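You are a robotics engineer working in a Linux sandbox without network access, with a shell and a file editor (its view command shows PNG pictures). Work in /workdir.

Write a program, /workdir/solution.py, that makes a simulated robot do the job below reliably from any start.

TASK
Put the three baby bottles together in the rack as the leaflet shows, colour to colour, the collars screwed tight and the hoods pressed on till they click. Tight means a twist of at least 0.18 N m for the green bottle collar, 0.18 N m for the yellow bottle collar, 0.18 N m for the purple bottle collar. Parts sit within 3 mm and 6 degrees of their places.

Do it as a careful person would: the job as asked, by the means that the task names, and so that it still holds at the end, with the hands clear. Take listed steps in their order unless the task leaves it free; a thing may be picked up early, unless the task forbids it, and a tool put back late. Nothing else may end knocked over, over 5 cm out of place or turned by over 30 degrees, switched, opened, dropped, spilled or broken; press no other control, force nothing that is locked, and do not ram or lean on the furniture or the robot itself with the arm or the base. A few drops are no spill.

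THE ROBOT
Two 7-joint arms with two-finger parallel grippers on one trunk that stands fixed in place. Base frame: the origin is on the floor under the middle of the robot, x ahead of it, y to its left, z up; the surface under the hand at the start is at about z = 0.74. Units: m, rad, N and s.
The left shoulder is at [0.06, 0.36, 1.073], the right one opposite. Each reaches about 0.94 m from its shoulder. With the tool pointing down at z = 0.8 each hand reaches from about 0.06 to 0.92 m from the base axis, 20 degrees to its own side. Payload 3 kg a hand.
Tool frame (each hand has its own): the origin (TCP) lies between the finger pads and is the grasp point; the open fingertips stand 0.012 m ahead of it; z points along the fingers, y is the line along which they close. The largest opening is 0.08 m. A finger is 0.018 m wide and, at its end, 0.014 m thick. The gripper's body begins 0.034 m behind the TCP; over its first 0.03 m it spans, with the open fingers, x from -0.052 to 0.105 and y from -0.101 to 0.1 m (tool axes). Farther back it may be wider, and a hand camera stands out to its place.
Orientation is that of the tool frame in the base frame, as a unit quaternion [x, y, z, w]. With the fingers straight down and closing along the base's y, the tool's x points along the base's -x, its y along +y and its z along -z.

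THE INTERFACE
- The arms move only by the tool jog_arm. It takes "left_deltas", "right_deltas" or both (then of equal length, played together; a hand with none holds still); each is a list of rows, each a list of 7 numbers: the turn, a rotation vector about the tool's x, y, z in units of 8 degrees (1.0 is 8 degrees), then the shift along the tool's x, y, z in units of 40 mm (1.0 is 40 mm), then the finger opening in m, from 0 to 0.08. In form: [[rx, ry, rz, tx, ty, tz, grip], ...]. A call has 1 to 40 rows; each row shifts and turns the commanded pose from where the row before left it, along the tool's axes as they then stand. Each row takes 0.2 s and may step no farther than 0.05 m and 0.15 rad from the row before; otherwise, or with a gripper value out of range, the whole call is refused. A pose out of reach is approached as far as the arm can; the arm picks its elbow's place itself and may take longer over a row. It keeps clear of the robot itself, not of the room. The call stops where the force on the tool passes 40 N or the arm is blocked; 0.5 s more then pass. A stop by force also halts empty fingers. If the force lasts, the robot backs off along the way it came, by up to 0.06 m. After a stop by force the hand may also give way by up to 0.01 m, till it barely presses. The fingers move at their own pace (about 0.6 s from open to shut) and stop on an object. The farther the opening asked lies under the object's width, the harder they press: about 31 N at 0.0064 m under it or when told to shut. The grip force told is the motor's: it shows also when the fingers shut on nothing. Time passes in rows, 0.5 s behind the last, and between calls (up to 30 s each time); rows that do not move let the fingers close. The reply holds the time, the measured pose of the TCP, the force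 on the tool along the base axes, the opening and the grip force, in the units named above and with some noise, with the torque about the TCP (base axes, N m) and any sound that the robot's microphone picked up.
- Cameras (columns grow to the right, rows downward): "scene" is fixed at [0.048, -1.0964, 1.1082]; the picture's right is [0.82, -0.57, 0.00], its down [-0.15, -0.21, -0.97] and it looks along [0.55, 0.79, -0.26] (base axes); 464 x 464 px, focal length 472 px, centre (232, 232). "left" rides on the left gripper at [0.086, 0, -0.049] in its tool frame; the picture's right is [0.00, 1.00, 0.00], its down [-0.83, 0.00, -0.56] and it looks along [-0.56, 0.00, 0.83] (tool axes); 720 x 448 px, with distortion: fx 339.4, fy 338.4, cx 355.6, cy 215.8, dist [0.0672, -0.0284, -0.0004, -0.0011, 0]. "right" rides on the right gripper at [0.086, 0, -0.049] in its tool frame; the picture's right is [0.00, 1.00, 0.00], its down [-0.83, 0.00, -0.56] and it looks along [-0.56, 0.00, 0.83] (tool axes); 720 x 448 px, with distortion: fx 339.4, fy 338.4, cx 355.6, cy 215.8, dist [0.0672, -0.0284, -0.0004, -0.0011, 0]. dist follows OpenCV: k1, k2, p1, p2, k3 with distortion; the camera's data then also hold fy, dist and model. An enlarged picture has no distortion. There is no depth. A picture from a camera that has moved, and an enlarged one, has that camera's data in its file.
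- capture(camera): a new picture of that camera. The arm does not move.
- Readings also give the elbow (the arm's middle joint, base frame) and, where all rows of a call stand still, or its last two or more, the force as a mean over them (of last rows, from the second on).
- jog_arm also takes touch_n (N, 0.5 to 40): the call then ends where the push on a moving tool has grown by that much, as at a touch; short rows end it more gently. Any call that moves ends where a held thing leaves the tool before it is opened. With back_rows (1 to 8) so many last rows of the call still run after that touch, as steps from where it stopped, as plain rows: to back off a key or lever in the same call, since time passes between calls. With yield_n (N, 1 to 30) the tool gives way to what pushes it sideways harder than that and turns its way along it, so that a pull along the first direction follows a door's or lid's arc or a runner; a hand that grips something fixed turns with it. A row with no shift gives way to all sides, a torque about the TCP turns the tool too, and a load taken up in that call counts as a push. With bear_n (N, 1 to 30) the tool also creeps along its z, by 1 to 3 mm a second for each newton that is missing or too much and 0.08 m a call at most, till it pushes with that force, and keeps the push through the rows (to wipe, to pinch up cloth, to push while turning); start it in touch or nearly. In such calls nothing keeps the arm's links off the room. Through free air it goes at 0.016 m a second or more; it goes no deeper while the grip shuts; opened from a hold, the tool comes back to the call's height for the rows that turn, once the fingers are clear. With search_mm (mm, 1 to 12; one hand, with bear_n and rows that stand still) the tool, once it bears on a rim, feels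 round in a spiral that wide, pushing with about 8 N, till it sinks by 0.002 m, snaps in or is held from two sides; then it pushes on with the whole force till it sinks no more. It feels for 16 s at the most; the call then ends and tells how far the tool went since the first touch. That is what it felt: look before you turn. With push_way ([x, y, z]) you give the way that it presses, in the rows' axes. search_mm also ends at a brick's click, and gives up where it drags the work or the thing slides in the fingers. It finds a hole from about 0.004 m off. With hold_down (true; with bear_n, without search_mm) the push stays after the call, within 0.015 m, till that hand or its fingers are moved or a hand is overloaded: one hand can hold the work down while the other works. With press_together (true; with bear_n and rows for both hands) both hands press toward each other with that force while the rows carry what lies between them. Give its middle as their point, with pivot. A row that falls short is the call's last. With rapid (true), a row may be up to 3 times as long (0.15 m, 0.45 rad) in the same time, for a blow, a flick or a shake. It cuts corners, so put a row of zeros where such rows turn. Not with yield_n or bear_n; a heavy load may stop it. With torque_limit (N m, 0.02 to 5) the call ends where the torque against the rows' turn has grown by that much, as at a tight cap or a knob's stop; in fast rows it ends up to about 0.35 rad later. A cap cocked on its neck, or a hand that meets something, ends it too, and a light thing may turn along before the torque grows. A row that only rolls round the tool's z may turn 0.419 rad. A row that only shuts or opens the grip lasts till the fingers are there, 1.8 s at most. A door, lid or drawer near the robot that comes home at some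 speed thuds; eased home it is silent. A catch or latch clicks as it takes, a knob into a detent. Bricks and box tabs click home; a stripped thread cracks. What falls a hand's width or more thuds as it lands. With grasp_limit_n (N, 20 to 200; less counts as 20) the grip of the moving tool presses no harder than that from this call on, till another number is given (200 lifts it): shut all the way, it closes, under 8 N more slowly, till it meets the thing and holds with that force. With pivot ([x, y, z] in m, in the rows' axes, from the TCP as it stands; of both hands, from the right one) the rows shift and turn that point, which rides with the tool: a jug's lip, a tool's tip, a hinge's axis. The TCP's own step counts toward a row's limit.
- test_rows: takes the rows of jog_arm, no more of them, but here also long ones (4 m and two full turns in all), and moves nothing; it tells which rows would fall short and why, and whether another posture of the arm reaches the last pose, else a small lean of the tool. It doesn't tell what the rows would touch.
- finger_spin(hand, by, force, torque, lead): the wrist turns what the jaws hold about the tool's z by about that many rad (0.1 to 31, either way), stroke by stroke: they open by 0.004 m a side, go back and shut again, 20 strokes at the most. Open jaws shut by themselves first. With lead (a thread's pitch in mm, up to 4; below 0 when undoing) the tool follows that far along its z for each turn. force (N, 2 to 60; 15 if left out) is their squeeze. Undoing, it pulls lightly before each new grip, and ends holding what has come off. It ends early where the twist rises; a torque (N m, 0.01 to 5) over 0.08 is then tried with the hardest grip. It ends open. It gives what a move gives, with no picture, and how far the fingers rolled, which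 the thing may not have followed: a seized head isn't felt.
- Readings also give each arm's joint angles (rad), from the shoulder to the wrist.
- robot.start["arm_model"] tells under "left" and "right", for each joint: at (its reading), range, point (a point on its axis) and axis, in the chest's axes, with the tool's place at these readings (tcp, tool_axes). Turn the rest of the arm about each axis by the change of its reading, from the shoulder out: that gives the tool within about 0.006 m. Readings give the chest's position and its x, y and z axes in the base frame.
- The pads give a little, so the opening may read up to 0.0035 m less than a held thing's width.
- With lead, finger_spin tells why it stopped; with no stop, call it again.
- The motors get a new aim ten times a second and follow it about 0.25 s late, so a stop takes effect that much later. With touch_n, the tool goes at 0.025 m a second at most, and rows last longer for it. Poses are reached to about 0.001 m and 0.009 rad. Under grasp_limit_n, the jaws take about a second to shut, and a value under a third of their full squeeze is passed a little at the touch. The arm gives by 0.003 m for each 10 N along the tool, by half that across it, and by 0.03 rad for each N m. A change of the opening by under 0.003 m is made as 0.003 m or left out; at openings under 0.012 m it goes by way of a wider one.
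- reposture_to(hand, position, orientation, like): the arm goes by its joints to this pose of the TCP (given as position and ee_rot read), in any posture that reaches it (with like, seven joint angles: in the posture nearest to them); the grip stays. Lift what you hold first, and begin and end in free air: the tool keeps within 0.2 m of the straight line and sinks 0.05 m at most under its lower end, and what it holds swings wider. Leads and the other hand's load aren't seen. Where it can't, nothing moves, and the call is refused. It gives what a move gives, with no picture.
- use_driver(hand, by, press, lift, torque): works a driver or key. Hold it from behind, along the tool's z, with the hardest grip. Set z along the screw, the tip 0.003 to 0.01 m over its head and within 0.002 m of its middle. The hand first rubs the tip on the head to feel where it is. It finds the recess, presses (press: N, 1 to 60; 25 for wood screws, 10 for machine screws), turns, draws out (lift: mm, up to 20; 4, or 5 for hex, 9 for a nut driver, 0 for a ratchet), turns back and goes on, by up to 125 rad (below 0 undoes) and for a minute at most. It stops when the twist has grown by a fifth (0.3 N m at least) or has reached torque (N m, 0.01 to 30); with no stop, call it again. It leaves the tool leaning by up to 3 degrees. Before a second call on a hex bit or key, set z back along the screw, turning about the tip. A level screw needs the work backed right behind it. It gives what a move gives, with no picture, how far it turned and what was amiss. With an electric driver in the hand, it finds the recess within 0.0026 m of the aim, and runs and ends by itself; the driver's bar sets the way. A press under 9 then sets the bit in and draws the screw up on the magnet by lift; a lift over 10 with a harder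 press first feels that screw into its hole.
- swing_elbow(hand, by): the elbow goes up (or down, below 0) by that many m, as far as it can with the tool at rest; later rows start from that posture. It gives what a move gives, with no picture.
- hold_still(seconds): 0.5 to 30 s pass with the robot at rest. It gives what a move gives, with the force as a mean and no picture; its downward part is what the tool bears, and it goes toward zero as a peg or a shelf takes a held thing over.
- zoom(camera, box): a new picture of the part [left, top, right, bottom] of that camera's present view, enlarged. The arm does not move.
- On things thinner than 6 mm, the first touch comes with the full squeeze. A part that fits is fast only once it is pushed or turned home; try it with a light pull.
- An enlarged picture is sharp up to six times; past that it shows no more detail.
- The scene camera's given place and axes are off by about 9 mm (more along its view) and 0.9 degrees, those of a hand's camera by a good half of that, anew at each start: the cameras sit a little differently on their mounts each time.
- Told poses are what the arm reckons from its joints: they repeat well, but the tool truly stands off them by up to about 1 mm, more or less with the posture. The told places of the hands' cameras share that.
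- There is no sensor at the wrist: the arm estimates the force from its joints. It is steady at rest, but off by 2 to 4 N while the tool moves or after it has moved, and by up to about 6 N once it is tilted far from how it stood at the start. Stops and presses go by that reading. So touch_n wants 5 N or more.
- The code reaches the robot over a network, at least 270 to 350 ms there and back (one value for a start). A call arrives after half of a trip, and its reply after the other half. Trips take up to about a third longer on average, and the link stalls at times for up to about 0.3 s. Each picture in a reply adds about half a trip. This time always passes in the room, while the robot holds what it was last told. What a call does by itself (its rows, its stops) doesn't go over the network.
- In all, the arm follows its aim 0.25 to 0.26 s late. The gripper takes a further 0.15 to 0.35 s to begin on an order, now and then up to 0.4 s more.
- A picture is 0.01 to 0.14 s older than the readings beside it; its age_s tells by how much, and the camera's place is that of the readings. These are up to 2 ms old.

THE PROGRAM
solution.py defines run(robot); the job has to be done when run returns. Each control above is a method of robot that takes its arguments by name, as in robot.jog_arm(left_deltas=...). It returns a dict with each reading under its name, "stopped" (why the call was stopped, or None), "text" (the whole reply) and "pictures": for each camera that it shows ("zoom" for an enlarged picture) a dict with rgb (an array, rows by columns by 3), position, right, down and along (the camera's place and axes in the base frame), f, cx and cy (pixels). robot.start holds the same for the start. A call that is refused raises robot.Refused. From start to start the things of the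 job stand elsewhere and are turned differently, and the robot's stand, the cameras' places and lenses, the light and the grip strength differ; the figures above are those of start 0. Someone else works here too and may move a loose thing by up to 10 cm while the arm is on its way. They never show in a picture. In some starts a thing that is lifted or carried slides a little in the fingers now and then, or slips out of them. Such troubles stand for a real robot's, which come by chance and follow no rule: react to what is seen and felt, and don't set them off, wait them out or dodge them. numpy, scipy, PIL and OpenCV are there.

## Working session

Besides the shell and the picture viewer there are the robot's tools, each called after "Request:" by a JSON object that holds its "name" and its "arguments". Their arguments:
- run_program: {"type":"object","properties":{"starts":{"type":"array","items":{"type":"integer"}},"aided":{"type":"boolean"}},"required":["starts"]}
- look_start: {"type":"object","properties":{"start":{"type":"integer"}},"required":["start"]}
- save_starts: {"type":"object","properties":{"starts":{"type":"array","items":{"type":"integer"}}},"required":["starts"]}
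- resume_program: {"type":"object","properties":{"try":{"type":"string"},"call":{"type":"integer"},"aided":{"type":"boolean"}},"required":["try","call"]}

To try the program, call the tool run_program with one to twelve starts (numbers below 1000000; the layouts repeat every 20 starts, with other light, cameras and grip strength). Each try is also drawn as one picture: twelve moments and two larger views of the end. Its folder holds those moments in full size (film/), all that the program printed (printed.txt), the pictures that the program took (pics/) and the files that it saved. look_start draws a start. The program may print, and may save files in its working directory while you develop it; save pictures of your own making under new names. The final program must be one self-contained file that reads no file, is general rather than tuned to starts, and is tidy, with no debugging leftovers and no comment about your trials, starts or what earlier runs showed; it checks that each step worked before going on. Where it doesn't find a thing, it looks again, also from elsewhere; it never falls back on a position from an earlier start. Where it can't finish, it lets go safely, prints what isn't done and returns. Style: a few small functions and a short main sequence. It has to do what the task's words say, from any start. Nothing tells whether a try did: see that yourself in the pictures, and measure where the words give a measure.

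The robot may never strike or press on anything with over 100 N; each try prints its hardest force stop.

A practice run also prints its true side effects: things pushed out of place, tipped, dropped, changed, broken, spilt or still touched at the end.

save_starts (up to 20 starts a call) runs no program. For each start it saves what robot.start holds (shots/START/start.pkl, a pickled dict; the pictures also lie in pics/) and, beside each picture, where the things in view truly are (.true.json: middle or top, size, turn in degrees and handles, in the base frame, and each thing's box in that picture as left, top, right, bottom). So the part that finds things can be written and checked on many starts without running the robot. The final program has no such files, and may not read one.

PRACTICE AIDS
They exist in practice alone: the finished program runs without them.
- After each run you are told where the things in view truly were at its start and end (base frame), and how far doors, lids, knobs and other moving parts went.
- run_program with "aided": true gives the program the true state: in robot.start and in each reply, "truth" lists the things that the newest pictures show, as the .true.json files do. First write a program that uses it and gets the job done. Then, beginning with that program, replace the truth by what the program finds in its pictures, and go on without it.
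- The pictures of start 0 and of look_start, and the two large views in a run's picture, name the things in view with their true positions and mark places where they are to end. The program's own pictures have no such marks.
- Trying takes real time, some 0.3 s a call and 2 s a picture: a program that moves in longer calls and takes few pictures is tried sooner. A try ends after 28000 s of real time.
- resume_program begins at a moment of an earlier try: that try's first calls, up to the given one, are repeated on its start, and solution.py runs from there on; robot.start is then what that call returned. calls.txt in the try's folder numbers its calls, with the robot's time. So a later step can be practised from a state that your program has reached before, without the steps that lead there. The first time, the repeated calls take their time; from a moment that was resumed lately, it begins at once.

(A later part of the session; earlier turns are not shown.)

View /tmp/v.png

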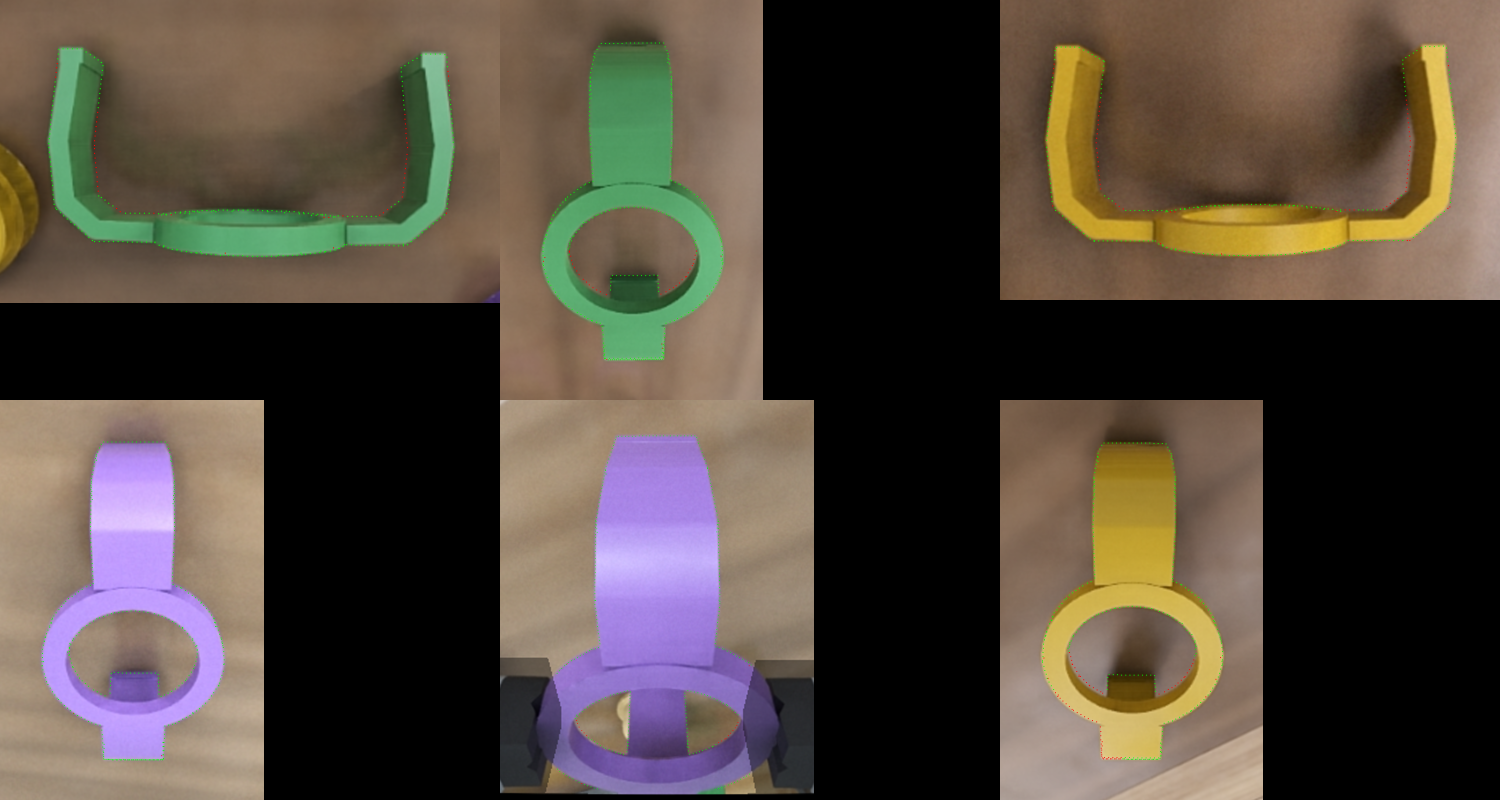

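```bash
cd /workdir; ls; wc -l src/*; cat src/10_head.py src/20_shapes.py src/30_views.py
```

```text
__pycache__
dev
mk.sh
pics
runs
shots
solution.py
src
start0
tools
view
   49 src/10_head.py
   81 src/20_shapes.py
  165 src/30_views.py
  139 src/40_find.py
  138 src/50_arm.py
  114 src/60_plan.py
  157 src/70_job.py
  328 src/80_steps.py
  101 src/90_main.py
 1272 total
"""Assemble three baby bottles in their rack, in the order of the leaflet.

The hand cameras find every part by its colour and outline. The hand nearer to
the rack does all the fitting; the other one passes over what is out of its reach.
Lengths are in m and angles in rad, except in the drawings, which are in mm.
"""
from dataclasses import dataclass, field
from functools import cache
from itertools import permutations, product

import cv2
import numpy as np
from scipy.ndimage import gaussian_filter1d
from scipy.spatial.transform import Rotation

MM, DEG = 0.001, np.pi / 180
TABLE = 0.74
COLOURS = ("green", "yellow", "purple")


# ---------------------------------------------------------------- geometry

def shift(x=0.0, y=0.0, z=0.0):
    pose = np.eye(4)
    pose[:3, 3] = x, y, z
    return pose


def turn(x=0.0, y=0.0, z=0.0):
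    pose = np.eye(4)
    pose[:3, :3] = Rotation.from_rotvec([x, y, z]).as_matrix()
    return pose


def moved(pose, points):
    return np.asarray(points) @ pose[:3, :3].T + pose[:3, 3]


def heading(vector):
    return np.arctan2(vector[1], vector[0])


def wrapped(angle, period=2 * np.pi):
    return (angle + period / 2) % period - period / 2


def ramp(value, zero, one):
    return np.clip((value - zero) / (one - zero), 0, 1)


# ---------------------------------------------------------------- drawings (mm)
# A shape is a list of (paint, convex pieces); paint None is the thing's own colour.
# A piece of four corners is a patch, seen only from the side where they run anticlockwise.

def round_piece(*circles, sides=32, y=0.0):
    """Convex body of revolution through (radius, height) circles."""
    angles = np.linspace(0, 2 * np.pi, sides, endpoint=False)
    return np.array([[r * np.cos(a), y + r * np.sin(a), z] for r, z in circles for a in angles]) * MM


def box(xs, ys, zs):
    return np.array(list(product(xs, ys, zs))) * MM


def sectors(corners, count):
    """Pieces that sweep the (radius, height) corners once round the axis."""
    step = 2 * np.pi / count
    return [np.array([[r * np.cos(a), r * np.sin(a), z]
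                      for a, order in ((k * step, -1), (k * step + step, 1)) for r, z in corners[::order]]) * MM
            for k in range(count)]


def handle_ring():
    legs = [[(25, 44), (25, 50), (40, 44), (42, 50)], [(37, 46), (42, 50), (46.5, 22), (52.5, 22)],
            [(46.5, 22), (52.5, 22), (44, 0), (50, 0)]]
    return sectors([(19, 44), (26, 44), (26, 50), (19, 50)], 24) + [
        np.array([[side * x, y, z] for x, z in leg for y in (-10, 10)]) * MM for leg in legs for side in (-1, 1)]


HOLES = (-125, 0, 125)
SHAPES = {
    "bottle": [(None, sectors([(28.1, 66.2), (28.1, 82)], 32)),
               ("clear", [round_piece((25, 0), (28, 3), (28, 86), (22, 98)), round_piece((18, 98), (18, 118))])],
    "ring": [(None, handle_ring())],
    "straw": [(None, [round_piece((3.5, 0), (3.5, 60)), round_piece((3.5, 59.5), (15.2, 73.5), (15.2, 85.5)),
                      round_piece((18.3, 85.5), (18.3, 87.5)), round_piece((6, 87.5), (6, 99))])],
    "teat": [(None, [round_piece((18.3, 0), (18.3, 2)), round_piece((14.4, 2), (14.4, 12), (5.6, 23)),
                     round_piece((5, 23), (6, 33), (4.5, 36.5), (1, 38))])],
    "collar": [(None, [round_piece((24, 0), (24, 12)), round_piece((21.5, 12), (21.5, 19), (20.5, 20))])],
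    "hood": [(None, [round_piece((23.7, 0), (22.9, 35.3), (11.9, 48))])],
    "rack": [("wood", [box((-53.5, 42.5), (-180, 180), (0, 30))]),
             ("hole", [round_piece((28.8, 30), y=y) for y in HOLES])],
    "stand": [("white", [box((-28, 28), (-80, 80), (0, 40))])],
    "leaflet": [("print", [np.vstack([box((x, x + 3), (-210, 210), (x * 1.73,)) for x in (foot, foot + 15)])
                           for foot in range(0, 150, 15)])],
}
MIDDLE = {"bottle": 59, "ring": 25, "straw": 49.5, "teat": 19, "collar": 10, "hood": 24}
# Ways to rest on the table, as turns about the part's x and y in degrees.
RESTS = {"bottle": [(0, 0), (0, 90)], "ring": [(0, 0), (0, 180), (70, 0)], "straw": [(0, 80), (0, 50)],
         "teat": [(0, 0), (0, 112)], "collar": [(0, 0), (0, 180), (0, 90)], "hood": [(0, 0), (0, 92)]}


def finger_pieces(opening):
    """The two fingers in the tool frame."""
    section = [(0, 12), (0, -6), (14, 12), (27, -21), (27, -34), (11, -34)]
    return [np.array([[x, side * (opening / 2 / MM + y), z] for y, z in section for x in (-10, 10)]) * MM
            for side in (-1, 1)]


@dataclass(eq=False)
class Thing:
    kind: str
    colour: str = None
    pose: np.ndarray = field(default_factory=shift)

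    def __str__(self):
        return f"{self.colour} {self.kind}"

    def corners(self):
        return moved(self.pose, np.vstack([piece for _, pieces in SHAPES[self.kind] for piece in pieces]))

    def middle(self):
        return moved(self.pose, [0, 0, MIDDLE.get(self.kind, 0) * MM])

    def top(self):
        return self.corners()[:, 2].max()

    def upright(self):
        return self.pose[2, 2] > np.cos(10 * DEG)


# ---------------------------------------------------------------- pictures

def paint_maps(rgb):
    """For each paint, how surely each pixel shows it (0 to 1)."""
    level = np.log(rgb + 8)
    red, blue = level[..., 0] - level[..., 1], level[..., 2] - level[..., 1]
    brown = (red > 0.08) & (red < 0.4) & (blue > -0.3) & (blue < -0.08)
    table = np.median(rgb[brown] if brown.mean() > 0.01 else rgb.reshape(-1, 3), axis=0) + 1
    warmth = (rgb[..., 1] - rgb[..., 2] - table[1] + table[2]) / table[1]
    maps = {"green": ramp(red, -0.03, -0.3) * ramp(blue, 0.05, -0.08),
            "yellow": ramp(blue, -0.45, -0.7) * ramp(red, -0.2, -0.05),
            "purple": ramp(blue, 0.1, 0.3) * ramp(red, -0.08, 0.04),
            "blue": ramp(red, -0.05, -0.3) * ramp(blue, -0.06, 0.04),
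            "wood": ramp(warmth, 0.02, 0.22),
            "clear": ramp(blue - red - np.log((table[2] + 8) / (table[0] + 8)), 0.04, 0.26)}
    maps["beige"] = maps["wood"] * (1 - maps["yellow"]) * ramp(red, -0.05, 0.03)
    maps["white"] = ramp(blue - red, -0.25, -0.1) * ramp(rgb[..., 2] / table[2], 1.1, 1.6)
    maps["print"] = np.maximum.reduce([maps[name] for name in ("white", "wood", "green", "purple")])
    maps["hole"] = 1 - maps["wood"]
    return {name: image.astype(np.float32) for name, image in maps.items()}


class View:
    """One undistorted picture of a hand camera. `eye.pose` is how that camera sits on its mount."""

    def __init__(self, picture, eye, tool, opening):
        self.eye, self.f, self.centre = eye, picture["f"], np.array([picture["cx"], picture["cy"]]) - 0.5
        lens = np.array([[self.f, 0, self.centre[0]], [0, self.f, self.centre[1]], [0, 0, 1]])
        real = lens.copy()
        real[1, 1] = picture.get("fy", self.f)
        rgb = cv2.GaussianBlur(np.asarray(picture["rgb"], np.float32), (0, 0), 0.7)
        self.shape = rgb.shape[:2]
        grid = cv2.initUndistortRectifyMap(real, np.array(picture.get("dist", np.zeros(5)), float), None, lens,
                                           self.shape[::-1], cv2.CV_32FC1)
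        rgb = cv2.remap(rgb, *grid, cv2.INTER_LINEAR, borderMode=cv2.BORDER_REPLICATE)
        self.paint, self.tones = paint_maps(rgb), rgb @ np.float32([[1, 0, 0.05], [-1, -1, 0.05], [0, 1, 0.05]])
        self.told = shift(*picture["position"])
        axes = np.column_stack([picture[name] for name in ("right", "down", "along")])
        self.told[:3, :3] = Rotation.from_matrix(axes).as_matrix()
        inside = cv2.remap(np.ones(self.shape, np.float32), *grid, cv2.INTER_LINEAR) > 0.99
        fingers = self.silhouette(finger_pieces(opening), tool)[0]
        self.open = (inside & (cv2.dilate(fingers, np.ones((eye.blur, eye.blur))) == 0)).astype(np.float32)

    def camera(self):
        return self.told @ self.eye.pose

    def project(self, points):
        """Pixels and depths of points of the base frame."""
        camera = self.camera()
        local = (points - camera[:3, 3]) @ camera[:3, :3]
        depth = local[..., 2]
        return self.centre + self.f * local[..., :2] / np.maximum(depth, 0.02)[..., None], depth

    def point_at(self, pixel, height):
        """Where the ray through a pixel comes down to a height."""
        camera = self.camera()
        ray = camera[:3, :3] @ [*((pixel - self.centre) / self.f), 1]
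        return camera[:3, 3] + ray * (height - camera[2, 3]) / min(ray[2], -0.05)

    @staticmethod
    def sample(image, pixels):
        pixels = pixels.astype(np.float32)
        return cv2.remap(image, pixels[..., 0], pixels[..., 1], cv2.INTER_LINEAR)

    def silhouette(self, pieces, pose):
        """Mask of some pieces, and the corners (base frame) round the outline of each."""
        points = moved(pose, np.vstack(pieces))
        pixels, depth = self.project(points)
        mask, loops, end = np.zeros(self.shape, np.uint8), [], 0
        for piece in pieces:
            start, end = end, end + len(piece)
            flat = pixels[start:end].astype(np.float32)
            if depth[start:end].min() < 0.02 or (len(piece) == 4 and cv2.contourArea(flat, oriented=True) > 0):
                continue
            hull = cv2.convexHull(flat, returnPoints=False)[:, 0]
            cv2.fillConvexPoly(mask, np.round(flat[hull] * 16).astype(np.int32), 1, shift=4)
            loops.append(points[start + hull])
        return mask, loops

    def cover(self, thing, groups=slice(None)):
        return self.silhouette([p for _, pieces in SHAPES[thing.kind][groups] for p in pieces], thing.pose)[0]

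    def outline(self, pieces, pose):
        """Points about 3 pixels apart along the outline, with their pixels and outward normals."""
        mask, loops = self.silhouette(pieces, pose)
        if not mask.any():
            return np.zeros((0, 3)), np.zeros((0, 2)), np.zeros((0, 2))
        first, second = np.vstack(loops), np.vstack([np.roll(loop, -1, axis=0) for loop in loops])
        along = self.project(second)[0] - self.project(first)[0]
        length = np.linalg.norm(along, axis=1) + 1e-6
        ends = np.cumsum(length)
        marks = np.arange(1e-3, ends[-1], 3.0)
        edge = np.searchsorted(ends, marks)
        points = second[edge] + (first - second)[edge] * ((ends[edge] - marks) / length[edge])[:, None]
        pixels, normals = self.project(points)[0], along[edge, ::-1] * [1, -1] / length[edge, None]
        outer = self.sample(mask.astype(np.float32), (pixels + 2 * normals)[None])[0] < 0.4
        return points[outer], pixels[outer], normals[outer]

    def edges(self, thing, reach, faint=True):
        """For the outline points in sight: point, normal, pixels out to the nearest edge and its strength.

        Also the share of the outline that is in sight. `faint` takes in the outline of clear plastic."""
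        steps, found, total = np.arange(-reach - 3, reach + 3.01, 0.25), [np.zeros((0, 7))], 1
        for paint, pieces in (group for group in SHAPES[thing.kind] if faint or group[0] != "clear"):
            points, pixels, normals = self.outline(pieces, thing.pose)
            total += len(points)
            if len(points):
                lines = pixels[:, None] + steps[:, None] * normals[:, None]
                profile = self.sample(self.paint[paint or thing.colour], lines)
                drop = -gaussian_filter1d(profile, 4, order=1, mode="nearest")[:, 12:-12] * 11
                best = np.argmax(drop * (1 - 0.3 * (steps[12:-12] / reach) ** 2), axis=1)
                strength = ramp(drop[np.arange(len(best)), best], 0.08, 0.45)
                contrast = np.linalg.norm(gaussian_filter1d(self.sample(self.tones, lines), 3, 1, 1), axis=2)[:, 12:-12]
                best = np.argmax(contrast * (abs(np.arange(drop.shape[1]) - best[:, None]) <= 7), axis=1)
                clear = self.sample(self.open, lines[:, 8:-8:4]).min(axis=1) > 0.99
                found.append(np.column_stack([points, normals, steps[12 + best], strength])[clear])
        found = np.vstack(found)
        return found[:, :3], found[:, 3:5], found[:, 5], found[:, 6], len(found) / total

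    def support(self, thing):
        """Share of the outline in sight that lies on an edge, and the share that is in sight."""
        _, _, offset, strength, seen = self.edges(thing, 3)
        return (np.mean(strength * ramp(abs(offset), 2.5, 1.25)) if seen else 0.0), seen


@dataclass(eq=False)
class Eye:
    pose: np.ndarray = field(default_factory=shift)
    blur: int = 41  # pixels by which the fingers may show off their drawing


def fit(views, unknowns, reaches=(8, 5, 3, 2)):
    """Move things and camera mounts until the outlines lie on the edges of the pictures.

    unknowns maps each to (frame, spread): it may shift along and turn about the axes
    of that frame by about the six spreads. The frame of a mount is the camera's own."""
    slot = {item: slice(6 * k, 6 * k + 6) for k, item in enumerate(unknowns)}
    spread = np.concatenate([spread for _, spread in unknowns.values()])
    begin, change = {item: item.pose for item in unknowns}, np.zeros(len(spread))

    def leverage(frame, points, pull):
        return np.hstack([pull @ frame[:3, :3], np.cross(points - frame[:3, 3], pull) @ frame[:3, :3]])

    for reach in np.repeat(reaches, 2):
        normal, right = np.eye(len(spread)), -change.copy()
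        for view, thing in product(views, [item for item in unknowns if isinstance(item, Thing)]):
            points, normals, offset, strength, seen = view.edges(thing, reach, faint=False)
            camera, (pixels, depth) = view.camera(), view.project(points)
            slope = np.column_stack([normals * view.f, -np.sum(normals * (pixels - view.centre), axis=1)])
            pull = slope / depth[:, None] @ camera[:3, :3].T
            rows = np.zeros((len(points), len(spread)))
            rows[:, slot[thing]] = leverage(unknowns[thing][0], points, pull)
            if view.eye in slot:
                rows[:, slot[view.eye]] = -leverage(camera, points, pull)
            rows *= spread
            weighted = rows.T * (0.25 * ramp(seen, 0.15, 0.3) * strength / (1 + (2 * offset / reach) ** 2))
            normal += weighted @ rows
            right += weighted @ offset
        change += np.linalg.solve(normal, right)
        for item, (frame, _) in unknowns.items():
            step = (change * spread)[slot[item]]
            step = shift(*step[:3]) @ turn(*step[3:])
            item.pose = begin[item] @ step if frame is None else frame @ step @ np.linalg.inv(frame) @ begin[item]
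```

```bash
cd /workdir; cat src/40_find.py src/50_arm.py
```

```text
# ---------------------------------------------------------------- finding things

MOUNT_SPREAD = np.array([5 * MM, 5 * MM, 8 * MM] + [0.6 * DEG] * 3)
WORK_AREA = (0.2, -0.95), (1.05, 0.95)
# The plan by which each fixture is found: its height, front, back (None if hidden) and half length in mm.
FIXTURES = {"rack": (30, -53.5, 42.5, 180), "leaflet": (0, 0, None, 210), "stand": (40, -28, 28, 80)}
PARTS = [(kind, colour) for kind in ("bottle", "ring", "collar", "hood") for colour in COLOURS]
PARTS += [("straw", "blue"), ("teat", "beige")] * 3


def on_table(thing, doubt=0.01):
    """The freedom of a thing that rests on the table, for fit()."""
    lean = thing.kind == "straw" or (thing.kind == "ring" and abs(thing.pose[2, 2]) < 0.9)
    spins = thing.kind not in MIDDLE or thing.kind == "ring" or abs(thing.pose[2, 2]) < 0.9
    frame = shift(*thing.middle()) @ turn(z=heading(thing.pose[:3, 2]))
    return frame, np.array([doubt, doubt, lean * 2 * MM, 0, lean * 4 * DEG, spins * 20 * DEG])


def find_fixture(kind, views, known):
    """Match a fixture to the plan that the pictures give at its height. All stand near the first one."""
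    height, front, back, half = FIXTURES[kind]
    cell = 4
    xs, ys = (np.arange(low, high + 0.1, cell * MM) for low, high in zip(*WORK_AREA))
    grid = np.stack(np.meshgrid(xs, ys, TABLE + height * MM, indexing="ij"), axis=-1)[:, :, 0]
    count, total = np.zeros((2, *grid.shape[:2]), np.float32)
    for view in views:
        pixels, sight = view.project(grid)[0], view.open.copy()
        for thing in known:
            sight[view.cover(thing) > 0] = 0
        count += view.sample(sight, pixels)
        total += view.sample(sight * view.paint[SHAPES[kind][0][0]], pixels)
    near = np.linalg.norm(grid - known[0].middle(), axis=-1) < 0.5 if known else 1
    plan, matches, (x, y) = total / (count + 0.3), [], np.mgrid[-65:66, -65:66] * cell
    for yaw in np.arange(-90, 90, 3) * DEG:
        across, along = x * np.cos(yaw) + y * np.sin(yaw), y * np.cos(yaw) - x * np.sin(yaw)
        beyond = np.maximum.reduce([front - across, across - (back or np.inf), abs(along) - half])
        band = (abs(beyond) < 25) & (across < (back or 25) + 25)
        inner, outer = band & (beyond < 0), band & (beyond > 0)
        match = near * cv2.filter2D(plan, -1, inner / inner.sum() - outer / outer.sum())
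        best = np.unravel_index(match.argmax(), match.shape)
        matches.append((match[best], *grid[best][:2], yaw))
    score, x, y, yaw = max(matches)
    thing = Thing(kind, None, shift(x, y, TABLE) @ turn(z=yaw))
    fit(views, {thing: on_table(thing)}, (12, 8, 5))
    return thing, score


def blobs(view, paint, known):
    """Masks of the patches of one paint that no known thing accounts for. `known` may grow meanwhile."""
    mask = cv2.morphologyEx((view.paint[paint] * view.open > 0.5).astype(np.uint8), cv2.MORPH_OPEN, np.ones((3, 3)))
    tried = np.zeros_like(mask)
    while True:
        free = mask & ~tried
        for thing in known:
            if thing.colour == paint or paint == "beige" or thing.kind == "leaflet":
                free &= ~cv2.dilate(view.cover(thing), np.ones((7, 7)))
        count, labels, stats, centres = cv2.connectedComponentsWithStats(free)
        for k in np.argsort(-stats[1:, cv2.CC_STAT_AREA]) + 1:
            place = view.point_at(centres[k], TABLE + 0.02)
            area = stats[k, cv2.CC_STAT_AREA] * (view.project(place)[1] / view.f / MM) ** 2
            if 250 < area < 9000 and np.all(place[:2] > WORK_AREA[0]) and np.all(place[:2] < WORK_AREA[1]):
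                blob, before = (labels == k).astype(np.uint8), len(known)
                yield blob
                if len(known) > before:
                    break
                tried |= blob
        else:
            return


def centroid(mask):
    moments = cv2.moments(mask, True)
    return np.array([moments["m10"], moments["m01"]]) / max(moments["m00"], 1)


def guess(kind, colour, rest, view, blob):
    """The part in one way of resting, placed and turned to cover a blob best; and how well it does."""
    thing = Thing(kind, colour, turn(rest[0] * DEG, rest[1] * DEG))
    thing.pose = shift(*-thing.middle()[:2], TABLE - thing.corners()[:, 2].min()) @ thing.pose
    resting, aim, height, trials = thing.pose, centroid(blob), thing.middle()[2], []
    symmetric = rest in ((0, 0), (0, 180))
    place, sight = view.point_at(aim, height), view.open.astype(np.uint8)
    for yaw in np.arange(0, 180 if symmetric else 360, 15) * DEG if kind == "ring" or not symmetric else (0, 0):
        for again in (True, False):
            thing.pose = shift(*place[:2]) @ turn(z=yaw) @ resting
            mask = view.cover(thing, slice(1)) & sight
            if again and mask.any():
                place = place + view.point_at(aim, height) - view.point_at(centroid(mask), height)
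        trials.append((cv2.countNonZero(mask & blob) / cv2.countNonZero(mask | blob), thing.pose))
    overlap, thing.pose = max(trials, key=lambda trial: trial[0])
    return thing, overlap


def agreement(thing, views):
    """How well the best three pictures bear out a thing's outline."""
    scores = sorted((score * min(1, seen / 0.7) for score, seen in (view.support(thing) for view in views)
                     if seen > 0.4), reverse=True)
    return np.mean(scores[:3]) if scores else 0.0


def absent(thing, views):
    """Whether the pictures show the place of a thing without its colour."""
    shares = []
    for view in views:
        mask = view.cover(thing, slice(1)) * view.open
        if mask.sum() > 60:
            shares.append(np.sum(mask * view.paint[thing.colour]) / mask.sum())
    return bool(shares) and max(shares) < 0.25


def identify(colour, blob, view, views, any_rest):
    """The part that explains a blob best, and its agreement with the pictures."""
    rated = [(0.0, None)]
    for kind in sorted({kind for kind, paint in PARTS if paint == colour}):
        for rest in RESTS[kind][:None if any_rest else 1]:
            thing, overlap = guess(kind, colour, rest, view, blob)
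            if overlap > 0.35:
                fit([view], {thing: on_table(thing)}, (6, 3))
                fit(views, {thing: on_table(thing)}, (5, 2))
                rated.append((agreement(thing, views), thing))
    if DEBUG and len(rated)>1: print(colour, rated[1][1].middle().round(3), [(t.kind, float(round(t.pose[2,2],1)), float(round(s, 2))) for s, t in rated[1:]])
    return max(rated, key=lambda pair: pair[0])


def find_parts(wanted, views, known, sure, any_rest):
    """Look for the wanted (kind, colour) parts among what the known things don't account for."""
    wanted, things = list(wanted), list(known)
    for view, colour in product(views, sorted({colour for _, colour in wanted})):
        for blob in blobs(view, colour, things):
            if all(paint != colour for _, paint in wanted):
                break
            score, thing = identify(colour, blob, view, views, any_rest)
            if score > sure and (thing.kind, colour) in wanted and all(
                    np.linalg.norm(thing.middle() - other.middle()) > 0.015 for other in things):
                things.append(thing)
                wanted.remove((thing.kind, colour))
    return things[len(known):]
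DEBUG=0

# ---------------------------------------------------------------- the arms
# A stance is (x, y, z, yaw, tilt) of a tool whose jaws close level. At yaw 0 and tilt 0 the fingers
# point down with the camera on the robot's side; tilt swings them away from the camera.

UP = np.array([0, 0, 1.0, 0, 0])
HIGH = TABLE + 0.38  # above everything on the table
WIDE_OPEN = 0.08


class Trouble(Exception):
    """A step didn't work as it should."""


def tool_pose(stance):
    return shift(*stance[:3]) @ turn(z=stance[3]) @ turn(y=np.pi - stance[4])


def stance_of(tool, near_yaw):
    yaw = heading(tool[:3, 1]) - np.pi / 2
    return np.array([*tool[:3, 3], near_yaw + wrapped(yaw - near_yaw), np.arctan2(-tool[2, 0], -tool[2, 2])])


class Arm:
    def __init__(self, robot, name):
        self.robot, self.name, self.side = robot, name, 1 if name == "left" else -1
        model = robot.start["arm_model"][name]
        self.shoulder, self.roll_range = np.add(robot.start["chest position"], model["point"][0]), model["range"][6]
        self.home = np.array([0.36, self.side * 0.58, HIGH, 0, 0])
        self.reply, self.opening, self.eye = robot.start, WIDE_OPEN, Eye()
        self.load = self.grip = None  # the thing held, and its pose in the tool frame
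        self.first_sight = None  # that pose when the jaws shut: as it was, and as the camera made it look
        self.clicked = False

    def read(self, what):
        return np.array(self.reply[f"{self.name}_{what}"])

    def holds(self):
        return self.read("gripper_width") > 0.003 and self.read("gripper_force") > 1.5

    def tool(self):
        return shift(*self.read("position")) @ turn(*Rotation.from_quat(self.read("ee_rot")).as_rotvec())

    def stance(self):
        tool = self.tool()
        return stance_of(tool, heading(tool[:3, 3] - self.shoulder) + self.side * self.read("joint angles")[6])

    def yaw_range(self, position):
        """Between which yaws the wrist can roll with the tool at a position."""
        rolls = np.sort(self.side * np.array(self.roll_range)) + [0.2, -0.2]
        return heading(position[:3] - self.shoulder) + rolls

    def slack(self, stance):
        """How far the arm is from the ends of its reach at a stance; below 0 if it is beyond them."""
        tool = tool_pose(stance)
        flange = moved(tool, [0, 0, -0.207])
        along = (flange - self.shoulder) @ tool[:3, 2]
        wrist = np.hypot(along, np.sqrt(np.sum((flange - self.shoulder) ** 2) - along ** 2) - 0.088)
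        low, high = self.yaw_range(flange)
        return min(0.715 - wrist, wrist - 0.2) if low < stance[3] < high else -1

    def rows(self, stances, step, spin):
        tool, last, rows = self.tool(), self.stance(), []
        for goal in stances:
            change = goal - last
            count = int(np.ceil(max(np.linalg.norm(change[:3]) / step, np.hypot(*change[3:]) / spin, 1)))
            for share in np.arange(1, count + 1) / count:
                after = tool_pose(last + share * change)
                row = np.linalg.inv(tool) @ after
                rows.append([*Rotation.from_matrix(row[:3, :3]).as_rotvec() / (8 * DEG), *row[:3, 3] / 0.04])
                tool = after
            last = goal
        return rows

    def deltas(self, rows):
        return {f"{self.name}_deltas": [[*map(float, row), float(self.opening)] for row in rows]}

    def reaches(self, *stances):
        return "fall short" not in self.robot.test_rows(**self.deltas(self.rows(stances, 0.2, 0.6)))["text"]

    def jog(self, rows, **options):
        """Play rows; tells whether they ran to their end."""
        for first in range(0, len(rows), 40):
            self.reply = self.robot.jog_arm(**self.deltas(rows[first:first + 40]), **options)
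            self.clicked |= "snap" in self.reply["text"]
            if self.load:
                self.load.pose = self.tool() @ self.grip
                if not self.holds():
                    raise Trouble(f"the {self.load} left the fingers")
            if self.reply["stopped"]:
                return False
        return True

    def move(self, *stances):
        """Go through stances in free air."""
        for _ in range(3):
            if not self.jog(self.rows(stances, 0.045, 0.14)):
                raise Trouble(f"the {self.name} arm was stopped: {self.reply['stopped']}")
            error = self.stance() - stances[-1]
            if np.linalg.norm(error[:3]) < 3 * MM and np.hypot(*error[3:]) < 0.8 * DEG:
                return
            stances = stances[-1:]
        raise Trouble(f"the {self.name} arm fell short")

    def nudge(self, vector, step=0.02, **options):
        """Shift the tool by a vector of the base frame."""
        count = int(np.ceil(max(np.linalg.norm(vector) / step, 1)))
        return self.jog([[0, 0, 0, *np.dot(vector, self.tool()[:3, :3]) / count / 0.04]] * count, **options)

    def roll(self, angle, step=0.4, **options):
        """Turn the tool about its own axis, clockwise as seen from above."""
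        count = int(np.ceil(max(abs(angle) / step, 1)))
        return self.jog([[0, 0, angle / count / (8 * DEG), 0, 0, 0]] * count, **options)

    def wait(self, rows=1, **options):
        return self.jog([[0] * 6] * rows, **options)

    def ease_off(self):
        """Rise until the tool no longer pushes down."""
        for _ in range(5):
            push = self.read("ft_force")[2]
            if push > 4:
                self.nudge([0, 0, push / 2800])

    def shut(self, opening=0.0, squeeze=200):
        """Close the jaws; tells how wide they stay, in mm."""
        self.opening = opening
        self.wait(grasp_limit_n=squeeze)
        return float(self.read("gripper_width")) / MM

    def open(self, opening):
        self.load, self.opening = None, opening
        self.wait()

    def look(self):
        picture = self.robot.capture(camera=self.name)["pictures"][self.name]
        return View(picture, self.eye, self.tool(), float(self.read("gripper_width")))
```

```bash
cd /workdir; cat src/60_plan.py src/70_job.py
```

```text
# ---------------------------------------------------------------- planning

@dataclass
class Handling:
    """In mm and N: where the pads take a part and how it goes on, by heights above the bottle's foot."""
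    pads: float           # height of the pads' middle on the part
    widths: tuple         # between which the jaws stop on it
    opening: float        # of the jaws as they come and go
    lead: float           # height on the part of the rim that has to find its way
    entry: float          # the part's foot when that rim arrives
    seat: float           # the part's foot when it is in place
    soft: float = 0       # the unsqueezed width of a part that gives
    closing: float = 0    # the opening asked to hold it
    squeeze: float = 200


HANDLING = {"bottle": Handling(109, (32, 39), 60, 0, 22, 0),
            "ring": Handling(47, (48, 53), 72, 44, 74, 54),
            "straw": Handling(89.5, (4, 13), 48, 73, 50, 32.5),
            "teat": Handling(13, (20, 30), 52, 0, 131, 120, soft=28.8, closing=22),
            "collar": Handling(14, (40, 49), 66, 0, 122, 111),
            "hood": Handling(22, (40, 49), 66, 0, 124, 116, soft=46.5, squeeze=20)}
ORDER = list(HANDLING)
HOVER = 0.06
MARGINS = np.array([3, 6, 10, 16, 25]) * MM


@cache
def hand_points(opening):
    """Points on the faces of the hand that look along the fingers."""
    half = opening / 2 / MM
    faces = [(-9, 9, half + 14, 12), (-10, 10, half + 19, -2), (-11, 11, half + 27, -16), (-19, 19, 101, -34),
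             (-52, -30, 17, -45), (75, 110, 13, -49), (30, 75, 6, -68), (-45, 45, 100, -108), (-80, 80, 80, -170)]
    return np.vstack([box(np.linspace(x0, x1, int((x1 - x0) / cell) + 2), np.linspace(-y, y, int(2 * y / cell) + 2), (z,))
                      for x0, x1, y, z in faces for cell in [6 if z > -60 else 20]])


class Relief:
    """Height map of some things on the table, widened by each of the MARGINS."""
    CELL, CORNER, SIZE = 2.5 * MM, np.array([-0.05, -1.2]), (560, 960)

    def __init__(self, things):
        self.top = np.zeros(self.SIZE, np.float32)
        pieces = [moved(thing.pose, piece) for thing in things for _, group in SHAPES[thing.kind] for piece in group]
        for piece in sorted(pieces, key=lambda piece: piece[:, 2].max()):
            outline = cv2.convexHull(np.column_stack(self.cells(piece)[::-1]))
            cv2.fillConvexPoly(self.top, outline, float(piece[:, 2].max()))
        sizes = 2 * np.round(MARGINS / self.CELL).astype(int) + 1
        self.widened = [np.maximum(TABLE + 2 * MM, min(margin, 8 * MM) +
                                   cv2.dilate(self.top, cv2.getStructuringElement(cv2.MORPH_ELLIPSE, (size, size))))
                        for margin, size in zip(MARGINS, sizes)]

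    def cells(self, points):
        cells = np.round((points[:, :2] - self.CORNER) / self.CELL)
        return tuple(np.clip(cells, 0, np.subtract(self.SIZE, 1)).astype(np.int32).T)

    def depth(self, points, level=-1):
        """How deep points dip into the widened relief; below 0 if they are clear of it."""
        return np.max(self.widened[level][self.cells(points)] - points[:, 2])

    def clearance(self, stance, opening):
        """The widest margin that the hand keeps at a stance, and on its way straight down to it."""
        points = moved(tool_pose(stance), hand_points(opening))
        return max([0] + [margin for level, margin in enumerate(MARGINS) if self.depth(points, level) < 0])


def lean(grip):
    """The tilt of the tool at which a held part stands upright."""
    return np.arctan2(-grip[0, 2], -grip[2, 2])


def stance_with(point, place, yaw, tilt):
    """The stance that brings a point of the tool frame to a place."""
    return np.array([*(place - moved(tool_pose([0, 0, 0, yaw, tilt]), point)), yaw, tilt])


def grasps(thing):
    """Ways to take a part: the stance, its cost, and whether the part can go onto the bottle in that grip."""
    standing, pads = abs(thing.pose[2, 2]) > 0.9, HANDLING[thing.kind].pads * MM
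    if not standing:
        yaws = [(heading(thing.pose[:3, 2]) + half, 0) for half in (0, np.pi)]
    elif thing.kind == "ring":
        yaws = [(heading(thing.pose[:3, 0]) + half + skew * DEG, abs(skew) / 30)
                for half in (0, np.pi) for skew in (-30, -15, 0, 15, 30)]
    else:
        yaws = [(yaw, 0) for yaw in np.arange(0, 360, 15) * DEG]
    for (yaw, cost), tilt in product(yaws, np.array([0, -15, 15, -25, 25, -35, 35, -45]) * DEG):
        slant = lean(np.linalg.inv(tool_pose([0, 0, 0, yaw, tilt])) @ thing.pose)
        if thing.kind == "straw":
            if abs(slant) < 85 * DEG:
                knob = pads + 12 * MM * np.cos(slant) + 9 * MM * abs(np.sin(slant))
                yield (stance_with([0, 0, 0], moved(thing.pose, [0, 0, knob]), yaw, tilt),
                       abs(slant - 40 * DEG), abs(slant) < 58 * DEG)
            if abs(abs(slant) - 90 * DEG) < 50 * DEG:
                yield stance_with([0, 0, 9 * MM], moved(thing.pose, [0, 0, 44 * MM]), yaw, tilt), 1 + abs(tilt), False
        else:
            ready = (thing.upright() and tilt == 0) if standing else abs(slant) < 58 * DEG
            yield stance_with([0, 0, 3 * MM], moved(thing.pose, [0, 0, pads]), yaw, tilt), cost + 2 * abs(tilt), ready


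def ranked(arm, options, relief, opening):
    """Of (stance, cost) options, those that an arm reaches clear of the relief, the best first."""
    found = []
    for (stance, cost), turns in product(options, (-1, 0, 1)):
        stance = np.array([*stance[:3], wrapped(stance[3]) + 2 * np.pi * turns, stance[4]])
        slack = min(arm.slack(stance), arm.slack(stance + UP * HOVER))
        clearance = relief.clearance(stance, opening) if slack > 0 else 0
        if clearance:
            bearing = heading(moved(tool_pose(stance), [0, 0, -0.207]) - arm.shoulder)
            strain = 0.15 * abs(stance[3] - bearing) + 2 * max(0, -arm.side * bearing - 0.7) + 30 * max(0, 0.025 - slack)
            found.append((cost + strain + 8 * MM / clearance, stance))
    return sorted(found, key=lambda option: option[0])


# ---------------------------------------------------------------- the table and what is on it

class Bench:
    """What is known about the table, and the moves that depend on it."""

    def __init__(self, robot):
        self.arms = [Arm(robot, name) for name in ("left", "right")]
        self.fitter = self.rack = self.safe_area = self.last_seen = None
        self.fixtures, self.loose, self.seats = [], [], {}
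        self.stacks = {colour: [] for colour in COLOURS}

    def parts(self):
        return self.loose + [part for stack in self.stacks.values() for part in stack]

    def things(self):
        return self.fixtures + self.parts()

    def missing(self):
        wanted = list(PARTS)
        for part in self.parts():
            wanted.remove((part.kind, part.colour))
        return wanted

    def lose(self, thing):
        self.loose.remove(thing)
        self.last_seen = thing.middle()[:2]
        for arm in self.arms:
            arm.load = None

    def relief(self, without):
        """The relief without one thing, and without the bottle that it is over."""
        under = [part for colour, seat in self.seats.items() for part in self.stacks[colour]
                 if np.linalg.norm((without.middle() - seat[:3, 3])[:2]) < 0.015]
        return Relief([thing for thing in self.things() if thing not in under + [without]])

    def finished_bottles(self):
        """The room that the bottles will take up in the rack."""
        return [Thing(kind, colour, seat @ shift(z=HANDLING[kind].seat * MM) @ turn(z=np.pi / 2))
                for colour, seat in self.seats.items() for kind in ("bottle", "ring", "hood")]

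    def park(self, but=None):
        for arm in self.arms:
            if arm is not but and np.linalg.norm(arm.stance() - arm.home) > 0.05:
                self.travel(arm, arm.home)

    def travel(self, arm, goal):
        """Go to a stance over the top of everything on the way, with the other arm out of the way."""
        if goal is not arm.home:
            self.park(but=arm)
        start, points = arm.stance(), hand_points(WIDE_OPEN)
        if arm.load:
            points = np.vstack([points, Thing(arm.load.kind, None, arm.grip).corners()])
        relief = Relief([thing for thing in self.things() if thing is not arm.load])
        floor = max([TABLE] + [part.top() for part in self.loose if not arm.load])
        height = max(start[2], goal[2])
        for stance in np.linspace(start, goal, int(np.linalg.norm((goal - start) * [1, 1, 0, 0.1, 0.1]) / 0.015) + 2):
            hand = moved(tool_pose(stance), points)
            height = max(height, stance[2] + max(relief.depth(hand), floor - hand[:, 2].min()) + 0.012)
        arm.move(start + UP * (height - start[2]), goal + UP * (height - goal[2]), goal)

    def look_from_above(self, arm, place, yaw):
        stance = np.array([place[0] - 0.1 * np.cos(yaw), place[1] - 0.1 * np.sin(yaw), HIGH, yaw, -15 * DEG])
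        for _ in range(12):
            stance[3] = np.clip(stance[3], *arm.yaw_range(stance) + [0.3, -0.3])
            if arm.slack(stance) < 0.03:
                stance[:2] += 0.15 * (arm.shoulder[:2] + [0.45, 0] - stance[:2])
        self.travel(arm, stance)
        if arm.opening < WIDE_OPEN:
            arm.open(WIDE_OPEN)
        return arm.look()

    def fit_all(self, views, reaches, doubt=0.01):
        """Find how the cameras sit on their mounts, along with the places of all that they show."""
        unknowns = {thing: on_table(thing, doubt) for thing in self.things() if thing.kind != "leaflet"}
        fit(views, {**unknowns, **{view.eye: (None, MOUNT_SPREAD) for view in views}}, reaches)

    def find_rack(self, views):
        for spread in (0, 0.3, 0.55):
            for arm in self.arms:
                views.append(self.look_from_above(arm, (0.6, arm.side * (0.08 + spread)), 0))
            rack, score = find_fixture("rack", views, [])
            if score > 0.4:
                return rack
        raise Trouble("the rack is nowhere to be seen")

    def survey(self):
        """Find the rack, the other fixtures and the parts."""
        for arm in self.arms:
            arm.move(arm.stance() + UP * max(0, HIGH - arm.stance()[2]))
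        views = []
        centre = self.find_rack(views).middle()
        self.fitter = min(self.arms, key=lambda arm: np.linalg.norm(arm.shoulder - centre))
        for arm in sorted(self.arms, key=lambda arm: arm is self.fitter):
            for ahead, aside, yaw in ((-0.03, 0.36, 0), (0.1, 0.36, -80), (0.05, 0.33, 70)):
                views.append(self.look_from_above(arm, centre[:2] + [ahead, arm.side * aside], arm.side * yaw * DEG))
        for kind in FIXTURES:
            fixture, score = find_fixture(kind, views, self.fixtures)
            if score > 0.3 or kind == "rack":
                self.fixtures.append(fixture)
        self.rack = self.fixtures[0]
        for sure, any_rest in ((0.75, False), (0.7, False), (0.6, True)):
            self.fit_all(views, (8, 5, 3))
            for arm in self.arms:
                arm.eye.blur = 17
            self.loose += find_parts(self.missing(), views, self.things(), sure, any_rest)
        self.fit_all(views, (3, 2))
        if self.missing():
            self.search(lambda: not self.missing())
        self.safe_area = cv2.convexHull(np.float32([thing.middle()[:2] for thing in self.things()]))

    def study_rack(self):
        """From close above the rack, refine the fitter's camera and tell each hole's colour by its tag."""
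        arm, views, centre = self.fitter, [], self.rack.middle()
        low, high = arm.yaw_range(centre)
        for yaw in np.linspace(low + 0.15, high - 0.15, 4):
            self.travel(arm, np.array([*centre[:2], TABLE + 0.2, yaw, 0]))
            views.append(arm.look())

        def tag_score(choice):
            tags = moved(choice[0], box((-43,), HOLES, (30,)))
            return sum(view.sample(view.paint[colour] * view.open, view.project(tag[None, None])[0]).item()
                       for view in views for tag, colour in zip(tags, choice[1]))

        either_way = self.rack.pose, self.rack.pose @ shift(-11 * MM) @ turn(z=np.pi)
        self.rack.pose, colours = max(product(either_way, permutations(COLOURS)), key=tag_score)
        if tag_score((self.rack.pose, colours)) < 4:
            raise Trouble("the rack's tags can't be read")
        self.fit_all(views, (8, 4, 2), doubt=2 * MM)
        arm.eye.blur = 9
        self.seats = {colour: self.rack.pose @ shift(0, y * MM, 8 * MM) for colour, y in zip(colours, HOLES)}

    def review(self, views, sure=0.8, any_rest=False):
        """Follow up parts that are missing or have been moved."""
        gone = [thing for thing in self.loose if absent(thing, views)]
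        wanted = self.missing() + [(thing.kind, thing.colour) for thing in self.loose]
        for new in find_parts(wanted, views, [thing for thing in self.things() if thing not in gone], sure, any_rest):
            twins = [thing for thing in self.loose if (thing.kind, thing.colour) == (new.kind, new.colour)
                     and np.linalg.norm(thing.middle() - new.middle()) < 0.14]
            if (new.kind, new.colour) in self.missing():
                self.loose.append(new)
            elif twins:
                min(twins, key=lambda thing: (thing not in gone, np.linalg.norm(thing.middle() - new.middle()))).pose = new.pose

    def search(self, found):
        """Look for missing parts from above until found(): where one was last seen, then all over the table."""
        centre = self.rack.middle()[:2]
        places = [] if self.last_seen is None else [self.last_seen]
        places += [centre + offset for offset in ((-0.15, 0), (-0.1, -0.45), (0.15, -0.4), (0.15, 0.4), (-0.1, 0.4))]
        for place in places:
            arm = min(self.arms, key=lambda arm: np.linalg.norm(arm.shoulder[:2] - place) - 0.15 * (arm is self.fitter))
            ahead = heading(place - arm.shoulder[:2])
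            views = [self.look_from_above(arm, place, ahead + angle * DEG) for angle in (45, -45)]
            for sure in (0.8, 0.6):
                self.review(views, sure, any_rest=True)
                if found():
                    return
```

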